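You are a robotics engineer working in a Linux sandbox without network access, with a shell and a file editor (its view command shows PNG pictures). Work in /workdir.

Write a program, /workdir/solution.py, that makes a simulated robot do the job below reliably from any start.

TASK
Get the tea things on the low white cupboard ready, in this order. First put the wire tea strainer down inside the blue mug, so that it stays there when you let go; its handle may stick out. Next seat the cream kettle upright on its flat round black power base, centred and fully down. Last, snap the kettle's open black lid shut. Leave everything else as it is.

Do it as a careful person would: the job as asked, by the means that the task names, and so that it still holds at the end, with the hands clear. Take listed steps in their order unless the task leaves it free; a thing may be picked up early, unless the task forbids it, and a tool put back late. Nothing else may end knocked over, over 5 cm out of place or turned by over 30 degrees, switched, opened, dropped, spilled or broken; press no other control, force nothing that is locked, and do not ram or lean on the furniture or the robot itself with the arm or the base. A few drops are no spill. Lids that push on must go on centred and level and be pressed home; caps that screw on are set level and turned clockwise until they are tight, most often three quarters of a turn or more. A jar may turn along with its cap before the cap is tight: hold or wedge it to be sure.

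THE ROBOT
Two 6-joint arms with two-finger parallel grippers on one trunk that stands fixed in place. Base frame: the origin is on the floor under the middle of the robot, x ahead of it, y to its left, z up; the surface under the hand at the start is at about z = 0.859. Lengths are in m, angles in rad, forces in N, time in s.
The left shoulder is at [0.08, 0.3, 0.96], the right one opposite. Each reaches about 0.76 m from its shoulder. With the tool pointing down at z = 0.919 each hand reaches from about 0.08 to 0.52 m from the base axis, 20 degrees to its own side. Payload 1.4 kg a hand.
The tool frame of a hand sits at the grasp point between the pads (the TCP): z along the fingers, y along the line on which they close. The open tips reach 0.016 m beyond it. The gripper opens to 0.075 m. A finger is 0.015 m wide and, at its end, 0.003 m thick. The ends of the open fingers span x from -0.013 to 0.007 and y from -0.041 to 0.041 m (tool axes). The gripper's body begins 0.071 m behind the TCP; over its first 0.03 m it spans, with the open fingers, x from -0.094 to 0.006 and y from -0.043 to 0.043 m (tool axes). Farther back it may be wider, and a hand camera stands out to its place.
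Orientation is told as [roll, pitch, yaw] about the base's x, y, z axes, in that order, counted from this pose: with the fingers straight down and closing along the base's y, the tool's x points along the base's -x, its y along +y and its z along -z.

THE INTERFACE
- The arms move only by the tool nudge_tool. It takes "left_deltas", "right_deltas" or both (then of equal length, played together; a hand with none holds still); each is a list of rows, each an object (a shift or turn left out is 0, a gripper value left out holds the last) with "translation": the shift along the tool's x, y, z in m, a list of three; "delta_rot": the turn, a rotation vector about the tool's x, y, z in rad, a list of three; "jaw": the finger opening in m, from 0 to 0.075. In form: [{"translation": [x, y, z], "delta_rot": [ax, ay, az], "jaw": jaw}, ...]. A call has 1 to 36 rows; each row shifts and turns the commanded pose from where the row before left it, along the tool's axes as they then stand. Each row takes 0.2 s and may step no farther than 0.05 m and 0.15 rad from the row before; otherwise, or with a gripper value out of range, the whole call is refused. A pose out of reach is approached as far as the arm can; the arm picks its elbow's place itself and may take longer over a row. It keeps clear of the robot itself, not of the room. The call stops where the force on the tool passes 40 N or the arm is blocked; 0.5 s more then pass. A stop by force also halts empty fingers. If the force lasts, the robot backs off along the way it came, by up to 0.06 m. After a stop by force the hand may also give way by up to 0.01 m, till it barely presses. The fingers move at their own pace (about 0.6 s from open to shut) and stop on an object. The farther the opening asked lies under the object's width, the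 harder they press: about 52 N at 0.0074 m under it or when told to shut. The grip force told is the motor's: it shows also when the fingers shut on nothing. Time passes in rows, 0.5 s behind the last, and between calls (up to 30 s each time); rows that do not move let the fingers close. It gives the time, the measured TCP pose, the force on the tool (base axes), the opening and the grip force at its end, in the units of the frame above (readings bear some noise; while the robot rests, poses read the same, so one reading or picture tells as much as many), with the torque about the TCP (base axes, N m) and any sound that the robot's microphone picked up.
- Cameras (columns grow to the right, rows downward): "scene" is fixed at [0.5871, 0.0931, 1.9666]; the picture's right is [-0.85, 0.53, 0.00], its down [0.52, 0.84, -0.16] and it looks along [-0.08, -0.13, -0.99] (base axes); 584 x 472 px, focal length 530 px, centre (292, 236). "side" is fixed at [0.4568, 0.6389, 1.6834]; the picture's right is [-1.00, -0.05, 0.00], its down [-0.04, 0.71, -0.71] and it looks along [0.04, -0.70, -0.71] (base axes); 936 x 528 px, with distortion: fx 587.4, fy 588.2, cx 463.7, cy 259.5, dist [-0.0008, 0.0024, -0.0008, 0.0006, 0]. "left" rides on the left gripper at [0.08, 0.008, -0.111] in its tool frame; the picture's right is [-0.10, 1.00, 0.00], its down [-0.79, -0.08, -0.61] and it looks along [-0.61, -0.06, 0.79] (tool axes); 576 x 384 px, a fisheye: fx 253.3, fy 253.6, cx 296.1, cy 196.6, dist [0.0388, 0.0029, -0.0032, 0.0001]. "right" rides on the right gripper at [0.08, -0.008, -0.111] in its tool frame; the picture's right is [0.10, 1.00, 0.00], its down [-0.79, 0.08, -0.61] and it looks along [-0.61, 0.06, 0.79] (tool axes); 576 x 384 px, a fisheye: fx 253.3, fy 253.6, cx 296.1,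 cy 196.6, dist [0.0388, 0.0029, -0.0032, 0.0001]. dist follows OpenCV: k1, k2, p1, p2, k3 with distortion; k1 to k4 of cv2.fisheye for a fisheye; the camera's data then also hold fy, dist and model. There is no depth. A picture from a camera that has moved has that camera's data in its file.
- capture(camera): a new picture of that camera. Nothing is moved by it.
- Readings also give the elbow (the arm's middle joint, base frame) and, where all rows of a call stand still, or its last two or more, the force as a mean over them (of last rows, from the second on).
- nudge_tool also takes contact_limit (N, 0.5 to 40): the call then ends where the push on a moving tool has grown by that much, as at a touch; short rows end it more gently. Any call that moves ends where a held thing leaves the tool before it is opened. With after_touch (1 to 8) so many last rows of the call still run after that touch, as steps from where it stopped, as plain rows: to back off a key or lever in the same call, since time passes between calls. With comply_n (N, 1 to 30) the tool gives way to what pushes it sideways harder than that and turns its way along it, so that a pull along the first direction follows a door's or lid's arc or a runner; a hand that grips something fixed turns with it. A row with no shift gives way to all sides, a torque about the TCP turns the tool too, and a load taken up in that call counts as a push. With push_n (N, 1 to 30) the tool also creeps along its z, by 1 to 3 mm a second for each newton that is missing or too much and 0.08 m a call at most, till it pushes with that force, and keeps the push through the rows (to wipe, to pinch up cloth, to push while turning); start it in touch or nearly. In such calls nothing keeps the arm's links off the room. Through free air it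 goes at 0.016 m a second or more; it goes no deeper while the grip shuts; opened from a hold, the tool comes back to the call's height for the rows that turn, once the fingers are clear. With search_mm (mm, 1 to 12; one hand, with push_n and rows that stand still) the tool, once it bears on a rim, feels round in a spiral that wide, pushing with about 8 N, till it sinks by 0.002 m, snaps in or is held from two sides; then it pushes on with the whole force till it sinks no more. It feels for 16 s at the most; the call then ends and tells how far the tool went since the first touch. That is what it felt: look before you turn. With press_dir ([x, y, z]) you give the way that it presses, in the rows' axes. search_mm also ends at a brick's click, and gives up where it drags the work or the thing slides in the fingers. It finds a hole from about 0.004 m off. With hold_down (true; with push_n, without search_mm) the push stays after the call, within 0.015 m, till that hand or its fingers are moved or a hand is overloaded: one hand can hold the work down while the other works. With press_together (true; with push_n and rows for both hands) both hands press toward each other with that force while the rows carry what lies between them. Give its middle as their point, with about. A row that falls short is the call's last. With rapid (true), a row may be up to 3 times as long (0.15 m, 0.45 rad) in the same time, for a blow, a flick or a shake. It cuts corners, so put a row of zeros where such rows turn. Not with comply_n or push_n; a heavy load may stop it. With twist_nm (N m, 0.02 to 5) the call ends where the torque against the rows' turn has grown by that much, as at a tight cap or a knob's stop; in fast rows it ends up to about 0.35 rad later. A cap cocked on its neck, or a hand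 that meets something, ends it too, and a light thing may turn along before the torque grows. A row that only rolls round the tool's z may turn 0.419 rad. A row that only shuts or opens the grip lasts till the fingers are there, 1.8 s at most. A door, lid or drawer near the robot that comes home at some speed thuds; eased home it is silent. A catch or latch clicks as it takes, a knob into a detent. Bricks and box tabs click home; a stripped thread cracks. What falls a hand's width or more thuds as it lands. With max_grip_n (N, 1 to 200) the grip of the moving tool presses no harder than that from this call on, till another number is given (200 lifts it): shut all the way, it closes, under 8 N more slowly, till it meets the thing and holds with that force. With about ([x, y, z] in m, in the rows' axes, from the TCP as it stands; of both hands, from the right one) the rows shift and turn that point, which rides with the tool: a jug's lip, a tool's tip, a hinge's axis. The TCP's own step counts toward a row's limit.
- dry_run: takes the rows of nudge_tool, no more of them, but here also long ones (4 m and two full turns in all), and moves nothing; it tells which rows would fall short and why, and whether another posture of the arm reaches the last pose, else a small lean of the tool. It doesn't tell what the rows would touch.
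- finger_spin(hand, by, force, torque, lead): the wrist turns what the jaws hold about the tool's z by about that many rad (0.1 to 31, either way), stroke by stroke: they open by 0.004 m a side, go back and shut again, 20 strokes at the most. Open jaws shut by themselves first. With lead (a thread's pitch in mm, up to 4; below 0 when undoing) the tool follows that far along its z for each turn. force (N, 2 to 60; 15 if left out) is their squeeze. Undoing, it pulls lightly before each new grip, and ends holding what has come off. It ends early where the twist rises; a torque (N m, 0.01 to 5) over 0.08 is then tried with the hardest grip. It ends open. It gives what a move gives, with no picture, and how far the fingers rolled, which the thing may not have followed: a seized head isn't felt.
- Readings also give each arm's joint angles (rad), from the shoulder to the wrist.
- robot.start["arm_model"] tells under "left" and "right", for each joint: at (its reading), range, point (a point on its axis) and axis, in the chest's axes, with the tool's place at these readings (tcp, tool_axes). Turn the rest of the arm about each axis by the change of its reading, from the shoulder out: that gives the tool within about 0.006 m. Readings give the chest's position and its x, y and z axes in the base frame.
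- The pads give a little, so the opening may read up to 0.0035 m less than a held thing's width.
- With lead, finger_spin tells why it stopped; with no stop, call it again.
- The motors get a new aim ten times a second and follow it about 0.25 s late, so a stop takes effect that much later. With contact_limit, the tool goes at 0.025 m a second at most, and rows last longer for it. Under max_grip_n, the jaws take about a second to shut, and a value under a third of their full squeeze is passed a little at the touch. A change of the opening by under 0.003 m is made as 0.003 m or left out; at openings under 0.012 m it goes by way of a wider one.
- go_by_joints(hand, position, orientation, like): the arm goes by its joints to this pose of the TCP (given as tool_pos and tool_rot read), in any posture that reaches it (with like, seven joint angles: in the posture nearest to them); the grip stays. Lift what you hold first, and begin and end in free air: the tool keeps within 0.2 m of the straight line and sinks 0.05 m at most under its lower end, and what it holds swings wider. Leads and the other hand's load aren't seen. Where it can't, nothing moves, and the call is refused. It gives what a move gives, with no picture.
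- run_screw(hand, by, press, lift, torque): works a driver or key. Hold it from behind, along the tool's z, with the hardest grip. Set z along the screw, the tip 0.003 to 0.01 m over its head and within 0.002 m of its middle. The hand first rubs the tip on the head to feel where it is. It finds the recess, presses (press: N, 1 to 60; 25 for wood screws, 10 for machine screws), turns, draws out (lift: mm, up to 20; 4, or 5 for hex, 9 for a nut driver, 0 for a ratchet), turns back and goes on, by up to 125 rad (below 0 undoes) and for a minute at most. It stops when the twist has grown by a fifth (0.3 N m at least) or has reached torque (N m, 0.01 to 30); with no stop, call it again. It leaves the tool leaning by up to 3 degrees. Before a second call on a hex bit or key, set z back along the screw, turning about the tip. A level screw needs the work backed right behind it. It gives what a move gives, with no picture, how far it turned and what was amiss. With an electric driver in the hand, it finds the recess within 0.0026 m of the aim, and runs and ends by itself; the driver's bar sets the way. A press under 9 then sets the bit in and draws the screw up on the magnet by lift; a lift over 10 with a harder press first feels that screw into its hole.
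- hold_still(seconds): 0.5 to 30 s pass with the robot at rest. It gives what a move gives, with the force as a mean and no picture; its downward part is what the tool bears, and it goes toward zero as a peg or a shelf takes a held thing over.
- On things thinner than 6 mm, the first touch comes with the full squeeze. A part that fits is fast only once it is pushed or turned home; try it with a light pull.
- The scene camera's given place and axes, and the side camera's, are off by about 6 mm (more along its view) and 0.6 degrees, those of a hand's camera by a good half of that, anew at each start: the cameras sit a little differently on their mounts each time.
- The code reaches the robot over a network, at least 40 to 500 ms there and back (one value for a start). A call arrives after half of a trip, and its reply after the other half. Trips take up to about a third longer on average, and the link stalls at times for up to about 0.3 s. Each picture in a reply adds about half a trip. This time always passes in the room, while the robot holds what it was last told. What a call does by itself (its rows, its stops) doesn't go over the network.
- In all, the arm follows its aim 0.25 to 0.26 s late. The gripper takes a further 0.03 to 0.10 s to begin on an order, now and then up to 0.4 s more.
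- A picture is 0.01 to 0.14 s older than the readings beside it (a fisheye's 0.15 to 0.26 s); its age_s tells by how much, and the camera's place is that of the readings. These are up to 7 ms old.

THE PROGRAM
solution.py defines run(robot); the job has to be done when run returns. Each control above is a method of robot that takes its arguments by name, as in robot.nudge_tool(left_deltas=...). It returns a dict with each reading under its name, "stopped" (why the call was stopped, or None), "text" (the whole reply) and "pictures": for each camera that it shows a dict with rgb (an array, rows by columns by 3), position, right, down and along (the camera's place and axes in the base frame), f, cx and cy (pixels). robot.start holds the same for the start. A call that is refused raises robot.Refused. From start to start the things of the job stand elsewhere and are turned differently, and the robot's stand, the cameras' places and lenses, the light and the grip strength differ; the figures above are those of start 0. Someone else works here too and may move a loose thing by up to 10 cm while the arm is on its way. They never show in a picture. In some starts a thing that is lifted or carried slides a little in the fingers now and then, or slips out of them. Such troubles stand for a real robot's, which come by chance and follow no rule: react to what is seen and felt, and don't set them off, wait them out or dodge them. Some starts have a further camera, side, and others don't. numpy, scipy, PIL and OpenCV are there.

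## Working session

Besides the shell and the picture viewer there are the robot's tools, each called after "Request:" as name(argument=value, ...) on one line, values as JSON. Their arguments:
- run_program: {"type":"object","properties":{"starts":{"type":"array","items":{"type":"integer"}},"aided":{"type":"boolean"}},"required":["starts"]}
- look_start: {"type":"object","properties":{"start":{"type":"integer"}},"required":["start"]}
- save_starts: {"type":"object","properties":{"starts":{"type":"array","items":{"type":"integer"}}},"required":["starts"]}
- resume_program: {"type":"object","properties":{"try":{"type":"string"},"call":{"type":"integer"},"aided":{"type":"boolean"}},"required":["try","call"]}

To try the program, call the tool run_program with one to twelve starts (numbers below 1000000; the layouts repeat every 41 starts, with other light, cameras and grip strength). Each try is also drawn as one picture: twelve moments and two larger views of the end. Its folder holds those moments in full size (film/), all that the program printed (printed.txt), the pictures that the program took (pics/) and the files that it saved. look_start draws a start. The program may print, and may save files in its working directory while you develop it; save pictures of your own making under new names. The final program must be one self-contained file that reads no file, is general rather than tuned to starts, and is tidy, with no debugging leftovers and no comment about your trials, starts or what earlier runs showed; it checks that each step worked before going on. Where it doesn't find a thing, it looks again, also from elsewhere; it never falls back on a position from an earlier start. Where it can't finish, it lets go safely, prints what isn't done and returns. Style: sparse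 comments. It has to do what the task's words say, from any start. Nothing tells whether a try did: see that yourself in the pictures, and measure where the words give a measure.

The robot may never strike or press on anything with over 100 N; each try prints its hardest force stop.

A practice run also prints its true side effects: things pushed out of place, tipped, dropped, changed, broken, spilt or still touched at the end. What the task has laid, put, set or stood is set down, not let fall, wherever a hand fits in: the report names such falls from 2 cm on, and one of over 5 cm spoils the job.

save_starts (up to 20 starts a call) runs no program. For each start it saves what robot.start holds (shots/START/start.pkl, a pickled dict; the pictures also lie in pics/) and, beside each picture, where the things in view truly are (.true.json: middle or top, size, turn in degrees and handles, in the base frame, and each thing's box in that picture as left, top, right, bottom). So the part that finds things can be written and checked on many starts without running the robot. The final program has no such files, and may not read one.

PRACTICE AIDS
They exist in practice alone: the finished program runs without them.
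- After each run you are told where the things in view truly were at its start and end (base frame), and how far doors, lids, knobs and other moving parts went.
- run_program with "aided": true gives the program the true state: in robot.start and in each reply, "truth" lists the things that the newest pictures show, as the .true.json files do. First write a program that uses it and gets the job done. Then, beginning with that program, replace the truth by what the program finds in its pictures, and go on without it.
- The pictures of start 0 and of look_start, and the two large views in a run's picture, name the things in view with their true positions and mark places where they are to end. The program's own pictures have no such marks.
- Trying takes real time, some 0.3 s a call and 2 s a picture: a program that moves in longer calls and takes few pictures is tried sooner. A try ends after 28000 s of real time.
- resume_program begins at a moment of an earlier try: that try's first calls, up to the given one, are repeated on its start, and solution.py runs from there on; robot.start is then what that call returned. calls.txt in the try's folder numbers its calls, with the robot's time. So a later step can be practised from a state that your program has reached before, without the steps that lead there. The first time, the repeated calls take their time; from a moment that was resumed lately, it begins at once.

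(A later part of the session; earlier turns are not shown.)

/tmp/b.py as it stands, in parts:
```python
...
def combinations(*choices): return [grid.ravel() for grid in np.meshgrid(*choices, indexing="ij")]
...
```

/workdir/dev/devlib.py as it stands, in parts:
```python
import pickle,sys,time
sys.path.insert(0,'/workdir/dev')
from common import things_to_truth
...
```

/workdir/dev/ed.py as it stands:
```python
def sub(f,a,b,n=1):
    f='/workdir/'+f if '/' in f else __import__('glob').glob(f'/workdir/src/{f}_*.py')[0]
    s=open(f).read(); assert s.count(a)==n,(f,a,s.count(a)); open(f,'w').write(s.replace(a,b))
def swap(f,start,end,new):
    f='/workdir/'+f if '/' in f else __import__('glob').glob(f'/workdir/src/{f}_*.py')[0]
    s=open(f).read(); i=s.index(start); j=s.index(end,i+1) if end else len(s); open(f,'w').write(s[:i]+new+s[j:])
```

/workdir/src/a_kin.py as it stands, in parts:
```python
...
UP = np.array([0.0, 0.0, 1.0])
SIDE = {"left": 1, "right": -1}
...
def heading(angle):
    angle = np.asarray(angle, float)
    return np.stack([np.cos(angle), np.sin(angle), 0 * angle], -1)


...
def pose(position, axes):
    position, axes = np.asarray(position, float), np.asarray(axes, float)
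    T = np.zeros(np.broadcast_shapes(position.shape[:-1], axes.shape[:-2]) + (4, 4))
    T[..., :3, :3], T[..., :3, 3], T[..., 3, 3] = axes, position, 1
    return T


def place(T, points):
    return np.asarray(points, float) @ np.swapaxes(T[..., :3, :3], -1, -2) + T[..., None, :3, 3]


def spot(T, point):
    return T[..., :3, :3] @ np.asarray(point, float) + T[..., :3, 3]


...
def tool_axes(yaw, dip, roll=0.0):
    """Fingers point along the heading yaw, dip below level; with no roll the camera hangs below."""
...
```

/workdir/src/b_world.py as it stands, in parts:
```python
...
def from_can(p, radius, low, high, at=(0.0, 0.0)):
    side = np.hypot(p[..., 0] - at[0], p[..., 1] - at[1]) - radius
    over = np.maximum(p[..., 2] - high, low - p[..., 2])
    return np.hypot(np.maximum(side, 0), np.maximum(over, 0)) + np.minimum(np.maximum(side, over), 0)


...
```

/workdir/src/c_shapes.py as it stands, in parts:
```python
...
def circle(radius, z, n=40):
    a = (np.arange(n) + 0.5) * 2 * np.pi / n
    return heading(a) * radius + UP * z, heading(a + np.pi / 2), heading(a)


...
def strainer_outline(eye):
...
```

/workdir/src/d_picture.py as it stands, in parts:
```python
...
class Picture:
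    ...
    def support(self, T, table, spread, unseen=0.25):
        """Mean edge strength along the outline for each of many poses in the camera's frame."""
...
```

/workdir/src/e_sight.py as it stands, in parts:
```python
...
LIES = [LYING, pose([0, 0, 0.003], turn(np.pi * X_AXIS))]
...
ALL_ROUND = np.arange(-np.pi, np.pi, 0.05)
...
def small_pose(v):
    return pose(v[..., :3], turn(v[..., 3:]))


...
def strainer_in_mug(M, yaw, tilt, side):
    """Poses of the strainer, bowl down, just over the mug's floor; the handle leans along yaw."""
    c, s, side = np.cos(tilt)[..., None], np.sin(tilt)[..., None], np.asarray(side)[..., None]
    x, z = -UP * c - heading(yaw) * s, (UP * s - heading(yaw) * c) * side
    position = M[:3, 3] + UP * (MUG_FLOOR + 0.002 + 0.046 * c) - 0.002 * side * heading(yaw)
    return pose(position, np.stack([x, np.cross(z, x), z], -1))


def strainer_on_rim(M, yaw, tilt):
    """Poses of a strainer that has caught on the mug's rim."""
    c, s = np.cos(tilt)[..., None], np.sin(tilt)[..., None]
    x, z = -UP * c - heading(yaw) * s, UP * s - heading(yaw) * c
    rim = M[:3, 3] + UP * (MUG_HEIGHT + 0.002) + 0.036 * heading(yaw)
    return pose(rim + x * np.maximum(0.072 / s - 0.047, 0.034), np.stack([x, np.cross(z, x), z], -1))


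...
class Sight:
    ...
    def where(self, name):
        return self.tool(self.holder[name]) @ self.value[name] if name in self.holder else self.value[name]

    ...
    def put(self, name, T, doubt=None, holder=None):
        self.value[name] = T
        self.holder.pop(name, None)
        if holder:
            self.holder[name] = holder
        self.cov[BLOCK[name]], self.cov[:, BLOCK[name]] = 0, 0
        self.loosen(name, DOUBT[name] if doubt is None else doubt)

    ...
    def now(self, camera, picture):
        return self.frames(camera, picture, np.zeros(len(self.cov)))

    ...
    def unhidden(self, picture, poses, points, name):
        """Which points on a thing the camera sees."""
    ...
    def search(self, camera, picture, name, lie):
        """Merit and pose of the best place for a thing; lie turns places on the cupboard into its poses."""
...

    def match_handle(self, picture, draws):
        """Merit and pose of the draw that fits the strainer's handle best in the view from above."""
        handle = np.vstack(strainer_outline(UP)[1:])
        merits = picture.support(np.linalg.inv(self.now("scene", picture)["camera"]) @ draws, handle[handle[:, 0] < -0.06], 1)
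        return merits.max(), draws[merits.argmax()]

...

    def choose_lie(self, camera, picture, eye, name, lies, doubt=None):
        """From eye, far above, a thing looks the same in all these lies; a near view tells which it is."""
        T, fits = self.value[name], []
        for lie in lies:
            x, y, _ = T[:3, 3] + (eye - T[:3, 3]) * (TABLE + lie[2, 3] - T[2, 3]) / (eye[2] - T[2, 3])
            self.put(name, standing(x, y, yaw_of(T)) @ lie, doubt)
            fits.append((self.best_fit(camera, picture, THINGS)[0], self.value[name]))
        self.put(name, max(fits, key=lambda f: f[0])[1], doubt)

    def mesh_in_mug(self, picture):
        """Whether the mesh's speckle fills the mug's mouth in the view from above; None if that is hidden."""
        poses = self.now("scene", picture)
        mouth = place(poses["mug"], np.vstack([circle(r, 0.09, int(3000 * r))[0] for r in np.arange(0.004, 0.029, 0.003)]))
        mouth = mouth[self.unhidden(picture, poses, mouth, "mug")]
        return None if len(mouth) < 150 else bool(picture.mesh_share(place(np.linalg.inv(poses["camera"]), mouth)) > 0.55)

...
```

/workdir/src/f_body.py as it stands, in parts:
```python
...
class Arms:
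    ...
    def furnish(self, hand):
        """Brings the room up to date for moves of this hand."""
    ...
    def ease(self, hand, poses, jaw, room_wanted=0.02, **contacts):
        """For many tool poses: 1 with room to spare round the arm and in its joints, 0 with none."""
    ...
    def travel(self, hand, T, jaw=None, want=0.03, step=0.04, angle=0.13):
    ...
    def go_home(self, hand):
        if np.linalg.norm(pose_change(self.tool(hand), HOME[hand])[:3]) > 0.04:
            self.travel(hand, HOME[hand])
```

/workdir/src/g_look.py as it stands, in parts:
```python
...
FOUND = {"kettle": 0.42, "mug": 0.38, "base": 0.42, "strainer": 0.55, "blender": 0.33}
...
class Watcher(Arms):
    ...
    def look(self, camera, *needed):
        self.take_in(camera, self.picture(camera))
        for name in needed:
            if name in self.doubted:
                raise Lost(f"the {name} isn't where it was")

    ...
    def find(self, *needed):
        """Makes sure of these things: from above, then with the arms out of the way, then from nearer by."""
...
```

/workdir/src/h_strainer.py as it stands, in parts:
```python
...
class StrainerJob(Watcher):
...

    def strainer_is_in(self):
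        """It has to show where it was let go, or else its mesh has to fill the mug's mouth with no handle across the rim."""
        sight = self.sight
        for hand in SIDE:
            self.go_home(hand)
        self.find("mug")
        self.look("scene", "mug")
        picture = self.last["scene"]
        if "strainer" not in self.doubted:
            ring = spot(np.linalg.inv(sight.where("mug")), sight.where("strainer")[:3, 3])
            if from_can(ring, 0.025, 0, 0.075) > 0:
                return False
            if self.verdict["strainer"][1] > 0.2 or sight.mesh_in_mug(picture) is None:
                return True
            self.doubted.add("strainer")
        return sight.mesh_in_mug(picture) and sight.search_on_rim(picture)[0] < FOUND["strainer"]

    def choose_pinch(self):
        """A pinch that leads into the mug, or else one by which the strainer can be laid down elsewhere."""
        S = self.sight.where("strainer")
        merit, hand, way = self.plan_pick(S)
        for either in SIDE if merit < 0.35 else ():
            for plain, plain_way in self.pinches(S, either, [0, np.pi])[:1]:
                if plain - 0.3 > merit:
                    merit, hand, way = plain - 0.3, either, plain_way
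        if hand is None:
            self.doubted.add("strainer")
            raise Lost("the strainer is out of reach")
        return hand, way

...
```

View /workdir/runs/047_start215/film.png

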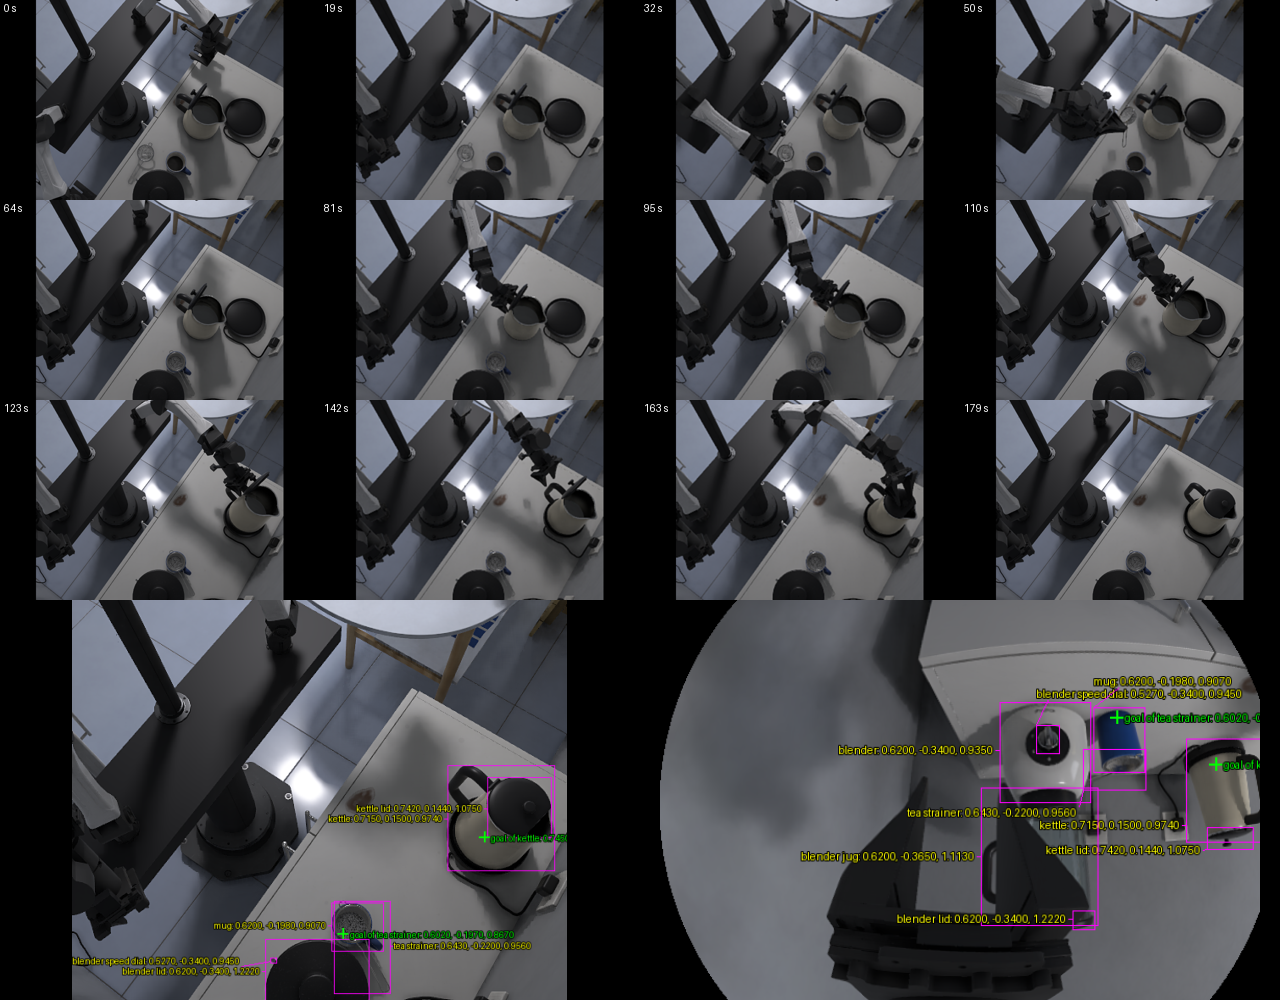

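```bash
cd /workdir; export OMP_NUM_THREADS=1; cat > /tmp/e1.py <<'E'
import sys; sys.path.insert(0,'/workdir/dev')
from ed import *
swap('e','    def match_handle(self','    def choose_lie','''    def match_handle(self, views, draws):
        """Merit and pose of the strainer, near one of the draws, whose handle fits these pictures best."""
        handle = np.vstack(strainer_outline(UP)[1:])
        handle = handle[handle[:, 0] < -0.06]
        cameras = [(picture, np.linalg.inv(self.now(camera, picture)["camera"])) for camera, picture in views.items()]
        for spread, width in ((3, 1.0), (2, 0.6), (1, 0.3), (1, 0.0)):
            merits = np.array([picture.support(seen_from @ draws, handle, spread) for picture, seen_from in cameras])
            merits = (merits.mean(0) + merits.max(0)) / 2
            best = draws[np.argsort(-merits)[:12]]
            steps = width * self.rng.normal(size=(60, 12, 6)) * [0.003, 0.002, 0.002, 0.15, 0.025, 0.025]
            draws = np.vstack([best, *best @ small_pose(steps)])
        return merits.max(), best[0]

    def search_at_mug(self, views):
        """The best fits for a strainer that stands in the mug, and for one that has caught on its rim."""
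        M = self.value["mug"]
        return (self.match_handle(views, strainer_in_mug(M, *combinations(ALL_ROUND, np.arange(0.42, 0.63, 0.04), 1))),
                self.match_handle(views, strainer_on_rim(M, *combinations(ALL_ROUND, np.arange(1.2, 1.7, 0.06)))))

    def search_strainer(self, camera, picture):
        """As search, for a strainer that may lie any way up."""
        return max((self.search(camera, picture, "strainer", lambda T: T @ lie) for lie in LIES), key=lambda f: f[0])

''')
swap('h','    def strainer_is_in(self):','    def choose_pinch','''    def look_at_rim(self, hand):
        """Looks at the mug from the side, from where all round its rim is in view."""
        sight, picture = self.sight, self.last[hand]
        poses = sight.now(hand, picture)
        round_rim = place(poses["mug"], np.vstack([circle(0.07, z, 10)[0] for z in (0.1, 0.17)]))
        yaw, aside, away = self.rng.uniform([-1.2, -0.7, 0.15], [1.2, 0.7, 0.22], (80, 3)).T
        tools = pose(poses["mug"][:3, 3] + 0.21 * UP - away[:, None] * heading(yaw), tool_axes(yaw + aside, 0.8))
        seen = [sight.unhidden(picture, {**poses, "camera": T @ np.linalg.inv(poses[hand]) @ poses["camera"]}, round_rim, "mug").mean()
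                for T in tools]
        self.furnish(hand)
        self.travel(hand, tools[np.argmax(self.ease(hand, tools, sight.jaw[hand], 0.04) + seen - away)])
        self.look(hand, "mug")

    def strainer_is_in(self, hand):
        """It has to show where it was let go, or else with its handle standing up out of the mug."""
        sight = self.sight
        for either in SIDE:
            self.go_home(either)
        self.find("mug")
        self.look("scene", "mug")
        if "strainer" in self.doubted and sight.mesh_in_mug(self.last["scene"]) is False:
            return False
        if "strainer" in self.doubted or self.verdict["strainer"][1] < 0.2:
            self.doubted.add("strainer")
            self.look_at_rim(hand)
            merit, S = max(sight.search_at_mug({camera: self.last[camera] for camera in ("scene", hand)}), key=lambda f: f[0])
            self.go_home(hand)
            if merit < FOUND["strainer"]:
                return False
            sight.put("strainer", S, [0.004, 0.004, 0.004, 0.1, 0.04, 0.04])
            self.doubted.discard("strainer")
        return from_can(spot(np.linalg.inv(sight.where("mug")), sight.where("strainer")[:3, 3]), 0.025, 0, 0.075) < 0

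''')
E
python /tmp/e1.py; sed -n '/def put_strainer_in_mug/,$p' src/h_strainer.py; grep -n "64\.\|63\.\|62\.\| 5[0-9]\." runs/047_start215/calls.txt | head -14
```

```text
    def put_strainer_in_mug(self):
        sight = self.sight
        for attempt in range(16):
            hand = sight.holder.get("strainer")
            if attempt == 3:
                self.handled.add("strainer")
            try:
                if hand and self.fingers_empty(hand):
                    self.let_go(hand, "strainer", PINCH_JAW)
                    self.doubted.add("strainer")
                    self.slide(hand, over(self.tool(hand), 0.03))
                elif hand:
                    if "mug" in self.doubted:
                        self.travel(hand, self.lifted)
                        self.seek("scene")
                    if self.doubted & {"mug", "strainer"} or not self.dip_strainer(hand):
                        self.lay_strainer(hand)
                elif "strainer" in self.handled and self.strainer_is_in():
                    if "strainer" in self.doubted:
                        sight.put("strainer", sight.search_in_mug(self.last["scene"])[1])
                    self.watched.discard("strainer")
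                    self.doubted.discard("strainer")
                    return
                else:
                    self.find(*THINGS)
                    hand, way = self.choose_pinch()
                    self.go_home(other(hand))
                    self.pick_strainer(hand, way)
            except Lost as reason:
                print(f"Trying again: {reason}.")
        raise Trouble("the strainer isn't in the mug")
24:24 51.1 s hold_still
25:25 51.2 s capture
26:26 56.1 s nudge_tool
27:27 57.0 s go_by_joints
28:28 58.1 s nudge_tool
29:29 59.3 s nudge_tool
30:30 63.9 s nudge_tool
31:31 64.0 s capture
108:108 163.1 s nudge_tool
109:109 164.0 s nudge_tool
110:110 164.9 s go_by_joints
```

```bash
cd /workdir; ls; ls src dev keep; wc -l src/*.py; cat src/h_strainer.py
```

```text
__pycache__
dev
keep
pics
runs
shots
solution.py
src
start0
dev:
__pycache__
armprobe.py
build.sh
common.py
crop.py
cs.py
devlib.py
ed.py
errmodel.py
exp1.py
exp10.py
exp11.py
exp12.py
exp13.py
exp14.py
exp15.py
exp16.py
exp17.py
exp18.py
exp2.py
exp3.py
exp4.py
exp5.py
exp6.py
exp7.py
exp8.py
exp9.py
fingerfit.py
handview.py
kin0.py
load.py
mont.py
pr.sh
rect.py
shape.pkl
shapefit.py
shapefit_lib.py
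shots.py
sum.sh
t_agree.py
t_detect.py
t_hand.py
t_lid.py
t_plan.py
table.py
vs.py

keep:
solution_030.py
solution_035.py
src_030
src_035
src_043
src_046
src_047

src:
a_kin.py
b_world.py
c_shapes.py
d_picture.py
e_sight.py
f_body.py
g_look.py
h_strainer.py
i_kettle.py
j_lid.py
k_job.py
z_run.py
  146 src/a_kin.py
  133 src/b_world.py
  163 src/c_shapes.py
  148 src/d_picture.py
  408 src/e_sight.py
  145 src/f_body.py
  110 src/g_look.py
  262 src/h_strainer.py
  344 src/i_kettle.py
   88 src/j_lid.py
   34 src/k_job.py
   11 src/z_run.py
 1992 total
# ---------------------------------------------------------------- the strainer

PINCH_JAW, NEAR_JAW = 0.04, 0.026
OVER_MUG = 0.12
STRAINER_BALLS = np.array([(0, 0, -0.004, 0.035), (0.04, 0, 0, 0.009), (-0.05, 0, 0, 0.009),
                           (-0.11, 0, 0, 0.009), (-0.133, 0, 0, 0.009)])


def balls_in_tool(held, balls):
    return np.hstack([place(held, balls[:, :3]), balls[:, 3:]])


def over(T, height):
    return shifted(backed(T, height / 2), UP * height / 2)


def pinch(S, along, dip, cant, roll, jaw=PINCH_JAW):
    """Tool poses that pinch the handle's wires, and the strainer's pose in the tool once the pads have squared it."""
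    along, dip, cant, roll = np.broadcast_arrays(along, dip, cant, roll)
    lean = turn(cant[..., None] * S[:3, 0])
    wires = S[:3, 3] - along[..., None] * S[:3, 0]
    T = pose(wires, lean @ tool_axes(yaw_of(S), dip, roll))
    tips = [(x, y, 0.016) for x in (0.005, -0.008) for y in (-jaw / 2, jaw / 2)]
    height = np.maximum(wires[..., 2] - 0.01 - 0.01 * np.abs(cant), TABLE - 0.004)
    T = backed(T, ((height - place(T, tips)[..., 2].min(-1)) / -T[..., 2, 2])[..., None])
    squaring = turn(-X_AXIS * wrap(4 * np.arctan2(S[2, 1], S[2, 2])) / 4)
    return T, np.linalg.inv(T) @ pose(S[:3, 3], lean @ S[:3, :3] @ squaring)


class StrainerJob(Watcher):
    def plan_dip(self, hand, held):
        """Merit and pose of the best way into the mug for the strainer as it is held."""
        yaw, tilt = combinations(ALL_ROUND[::2], np.arange(0.05, 0.56, 0.1))
        side = -1 if held[2, 2] > 0.4 else 1
        down = strainer_in_mug(self.sight.where("mug"), yaw, tilt, side) @ np.linalg.inv(held)
        merit = self.ease(hand, down, 0.035, touch=("mug",), skip=("strainer",))
        for T in (shifted(down, OVER_MUG * UP), shifted(backed(down, 0.07), 0.03 * UP)):
            merit[merit > 0] = np.minimum(merit[merit > 0], self.ease(hand, T[merit > 0], 0.035, skip=("strainer",)))
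        merit += 0.1 - 0.3 * np.abs(tilt - 0.4) - 0.05 * np.abs(inverse(hand, down)[0][:, 4:]).sum(1)
        i = merit.argmax()
        return merit[i], (yaw[i], tilt[i], side)

    def rate_pinches(self, hand, tools):
        merit = self.ease(hand, tools, PINCH_JAW, 0.015, touch=("table",), skip=("strainer",))
        return np.minimum(merit, self.ease(hand, over(tools, 0.05), PINCH_JAW, 0.015, skip=("strainer",)))

    def pinches(self, S, hand, rolls):
        """The free pinches with their merits, best first."""
        ways = np.array(combinations([0.07, 0.082, 0.094], np.arange(0.85, 2.45, 0.15), [0, -0.17, 0.17, -0.34, 0.34], rolls)).T
        self.furnish(hand)
        merit = self.rate_pinches(hand, pinch(S, *ways.T)[0])
        along, dip, cant, _ = ways.T
        merit -= 4 * np.abs(along - 0.08) + 0.2 * np.abs(dip - 1.5) + np.abs(cant) * (0.8 + 50 * (along - 0.07)) + 0.1 * (hand == "left")
        # The higher fingertip has to get under the wires' top.
        merit[S[2, 3] - along * S[2, 0] - TABLE < np.where(cant, 0.003 + 0.02 * np.abs(cant), -1)] = -1
        return [(merit[i], ways[i]) for i in np.argsort(-merit) if merit[i] > -0.2]

    def plan_pick(self, S):
        """Merit, hand and way of the best pinch that also goes into the mug, with the camera over the bowl."""
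        best = (-1.0, None, None)
        for hand in ("right", "left"):
            for merit, way in self.pinches(S, hand, [np.pi]):
                if merit > best[0]:
                    best = max(best, (min(merit, self.plan_dip(hand, pinch(S, *way)[1])[0]), hand, way), key=lambda b: b[0])
        return best

    def plan_lay(self, hand, held):
        """Merit and tool pose for laying the held strainer down where it is easy to take up again."""
        room, blender = self.furnish(hand), self.sight.where("blender")[:3, 3]
        draws = self.rng.uniform([blender[0] - 0.17, blender[1], -np.pi], [blender[0], blender[1] + 0.55, np.pi], (1200, 3))
        lie = min(LIES, key=lambda lie: lie[2, :3] @ held[2, :3])
        S = pose(np.c_[draws[:, :2], np.full(len(draws), TABLE)], turn(draws[:, 2:] * UP)) @ lie
        balls = place(S, STRAINER_BALLS[:, :3])
        clear = (room.distance(balls, ("table", "strainer")) - STRAINER_BALLS[:, 3]).min(1) > 0.02
        S = S[clear & (balls[..., 0].min(1) > room.front + 0.03)]
        tools = shifted(S @ np.linalg.inv(held), 0.002 * UP)
        merit, best = self.rate_pinches(hand, tools), (-1.0, None)
        for i in np.argsort(-merit + 0.1 * np.abs(inverse(hand, tools)[0] - self.sight.posture(hand)).max(1))[:60]:
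            if merit[i] > best[0] and best[0] < 0.8:
                best = max(best, (min(merit[i], self.plan_pick(S[i])[0]), tools[i]), key=lambda b: b[0])
        return best

    def pick_strainer(self, hand, way):
        sight = self.sight

        def tool_at(height):
            return over(pinch(sight.where("strainer"), *way)[0], height)

        self.travel(hand, tool_at(0.05), PINCH_JAW)
        S, picture = sight.where("strainer"), self.picture(hand)
        if "strainer" in self.handled and abs(S[2, 2]) > 0.9 and S[2, 3] < TABLE + 0.045:
            sight.choose_lie(hand, picture, self.last["scene"].pose[:3, 3], "strainer", LIES[:2])
        self.take_in(hand, picture)
        if "strainer" in self.doubted or S[2, 2] * sight.where("strainer")[2, 2] < -0.5:
            raise Lost("the strainer doesn't lie as it seemed to")
        self.settle(hand, tool_at(0.022), 0.002)
        self.look(hand, "strainer")
        self.settle(hand, tool_at(0.0), 0.0015, tries=3)
        self.handled.add("strainer")
        T, held = pinch(sight.where("strainer"), *way, NEAR_JAW)
        if way[2]:
            # Leaning fingers reach lower once they are nearly shut.
            self.grip(hand, NEAR_JAW)
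            self.settle(hand, T, 0.001, tries=2)
        self.grip(hand, 0.0)
        sight.put("strainer", held, [0.003, 0.001, 0.002, 0.05, 0.05, 0.03], hand)
        self.load[hand] = balls_in_tool(held, STRAINER_BALLS)
        on_rim = self.tool(hand)[2, 3] > TABLE + 0.06
        self.slide(hand, shifted(self.tool(hand), 0.055 * UP) if on_rim else over(self.tool(hand), 0.04))
        self.lifted = self.tool(hand)
        self.check_strainer(hand)

    def fingers_empty(self, hand):
        """The opening tells this only if the wires lie side by side between the pads."""
        return self.sight.jaw[hand] < 0.006 and abs(self.sight.value["strainer"][1, 1]) > 0.7

    def check_strainer(self, hand, *needed):
        sight = self.sight
        if self.fingers_empty(hand):
            self.doubted.add("strainer")
            raise Lost("the strainer isn't in the fingers")
        sight.loosen("strainer", [0.004, 0.0005, 0.001, 0.01, 0.07, 0.012], np.linalg.inv(sight.value["strainer"])[:3, 3])
        self.look(hand, "strainer", *needed)
        self.load[hand] = balls_in_tool(sight.value["strainer"], STRAINER_BALLS)

    def lay_strainer(self, hand):
        T = self.plan_lay(hand, self.sight.value["strainer"])[1]
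        if T is None:
            raise Trouble("there is no place to lay the strainer down")
        self.travel(hand, over(T, 0.04))
        self.settle(hand, T, 0.002, tries=2)
        self.let_go(hand, "strainer", PINCH_JAW)
        self.slide(hand, over(self.tool(hand), 0.06))
        self.doubted.add("strainer")

    def lower_into_mug(self, hand, down):
        """The bowl is a close fit in the mouth; where it sticks on the rim, a small circle frees it."""
        ring = self.sight.value["strainer"][:3, 3]
        self.settle(hand, shifted(down, 0.095 * UP), 0.001, ring)
        for height in (0.07, 0.055, 0.04, 0.02):
            T = shifted(down, height * UP)
            miss = self.settle(hand, T, 0.002, ring, 1 + (height > 0.06))
            if 0.008 < miss < 0.022:
                self.slide(hand, *shifted(T, circle(0.005, 0, 7)[0]), step=0.004)
                miss = self.settle(hand, T, 0.002, ring, 1)
            if miss > 0.012:
                return False
        self.settle(hand, down, 0.002, ring, 2)
        return True

    def dip_strainer(self, hand):
        """Lowers the held strainer into the mug and lets go; False if it is held the wrong way for that."""
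        sight = self.sight
        self.furnish(hand)
        merit, way = self.plan_dip(hand, sight.value["strainer"])
        if merit < 0.1:
            return False

        def tool_at(height):
            return shifted(strainer_in_mug(sight.where("mug"), *way), UP * height) @ np.linalg.inv(sight.value["strainer"])

        self.travel(hand, self.vantage(hand, tool_at(OVER_MUG), "mug"))
        self.check_strainer(hand, "mug")
        self.furnish(hand)
        merit, way = self.plan_dip(hand, sight.value["strainer"])
        if merit < 0:
            return False
        self.travel(hand, tool_at(OVER_MUG))
        self.check_strainer(hand, "mug")
        if not self.lower_into_mug(hand, tool_at(0.0)):
            self.slide(hand, tool_at(OVER_MUG))
            self.doubted.add("mug")
            raise Lost("the strainer didn't go into the mug")
        self.let_go(hand, "strainer", 0.035)
        sight.loosen("strainer", [0.002, 0.002, 0.002, 0.1, 0.15, 0.1])
        self.slide(hand, shifted(backed(self.tool(hand), 0.07), 0.03 * UP))
        self.look(hand)
        return True

    def let_go(self, hand, name, jaw):
        if name in self.sight.holder:
            self.sight.hand_over(name, None, [0.003, 0.003, 0.003, 0.02, 0.02, 0.02])
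        self.load[hand] = None
        self.grip(hand, jaw)

    def look_at_rim(self, hand):
        """Looks at the mug from the side, from where all round its rim is in view."""
        sight, picture = self.sight, self.last[hand]
        poses = sight.now(hand, picture)
        round_rim = place(poses["mug"], np.vstack([circle(0.07, z, 10)[0] for z in (0.1, 0.17)]))
        yaw, aside, away = self.rng.uniform([-1.2, -0.7, 0.15], [1.2, 0.7, 0.22], (80, 3)).T
        tools = pose(poses["mug"][:3, 3] + 0.21 * UP - away[:, None] * heading(yaw), tool_axes(yaw + aside, 0.8))
        seen = [sight.unhidden(picture, {**poses, "camera": T @ np.linalg.inv(poses[hand]) @ poses["camera"]}, round_rim, "mug").mean()
                for T in tools]
        self.furnish(hand)
        self.travel(hand, tools[np.argmax(self.ease(hand, tools, sight.jaw[hand], 0.04) + seen - away)])
        self.look(hand, "mug")

    def strainer_is_in(self, hand):
        """It has to show where it was let go, or else with its handle standing up out of the mug."""
        sight = self.sight
        for either in SIDE:
            self.go_home(either)
        self.find("mug")
        self.look("scene", "mug")
        if "strainer" in self.doubted and sight.mesh_in_mug(self.last["scene"]) is False:
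            return False
        if "strainer" in self.doubted or self.verdict["strainer"][1] < 0.2:
            self.doubted.add("strainer")
            self.look_at_rim(hand)
            merit, S = max(sight.search_at_mug({camera: self.last[camera] for camera in ("scene", hand)}), key=lambda f: f[0])
            self.go_home(hand)
            if merit < FOUND["strainer"]:
                return False
            sight.put("strainer", S, [0.004, 0.004, 0.004, 0.1, 0.04, 0.04])
            self.doubted.discard("strainer")
        return from_can(spot(np.linalg.inv(sight.where("mug")), sight.where("strainer")[:3, 3]), 0.025, 0, 0.075) < 0

    def choose_pinch(self):
        """A pinch that leads into the mug, or else one by which the strainer can be laid down elsewhere."""
        S = self.sight.where("strainer")
        merit, hand, way = self.plan_pick(S)
        for either in SIDE if merit < 0.35 else ():
            for plain, plain_way in self.pinches(S, either, [0, np.pi])[:1]:
                if plain - 0.3 > merit:
                    merit, hand, way = plain - 0.3, either, plain_way
        if hand is None:
            self.doubted.add("strainer")
            raise Lost("the strainer is out of reach")
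        return hand, way

    def put_strainer_in_mug(self):
        sight = self.sight
        for attempt in range(16):
            hand = sight.holder.get("strainer")
            if attempt == 3:
                self.handled.add("strainer")
            try:
                if hand and self.fingers_empty(hand):
                    self.let_go(hand, "strainer", PINCH_JAW)
                    self.doubted.add("strainer")
                    self.slide(hand, over(self.tool(hand), 0.03))
                elif hand:
                    if "mug" in self.doubted:
                        self.travel(hand, self.lifted)
                        self.seek("scene")
                    if self.doubted & {"mug", "strainer"} or not self.dip_strainer(hand):
                        self.lay_strainer(hand)
                elif "strainer" in self.handled and self.strainer_is_in():
                    if "strainer" in self.doubted:
                        sight.put("strainer", sight.search_in_mug(self.last["scene"])[1])
                    self.watched.discard("strainer")
                    self.doubted.discard("strainer")
                    return
                else:
                    self.find(*THINGS)
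                    hand, way = self.choose_pinch()
                    self.go_home(other(hand))
                    self.pick_strainer(hand, way)
            except Lost as reason:
                print(f"Trying again: {reason}.")
        raise Trouble("the strainer isn't in the mug")
```

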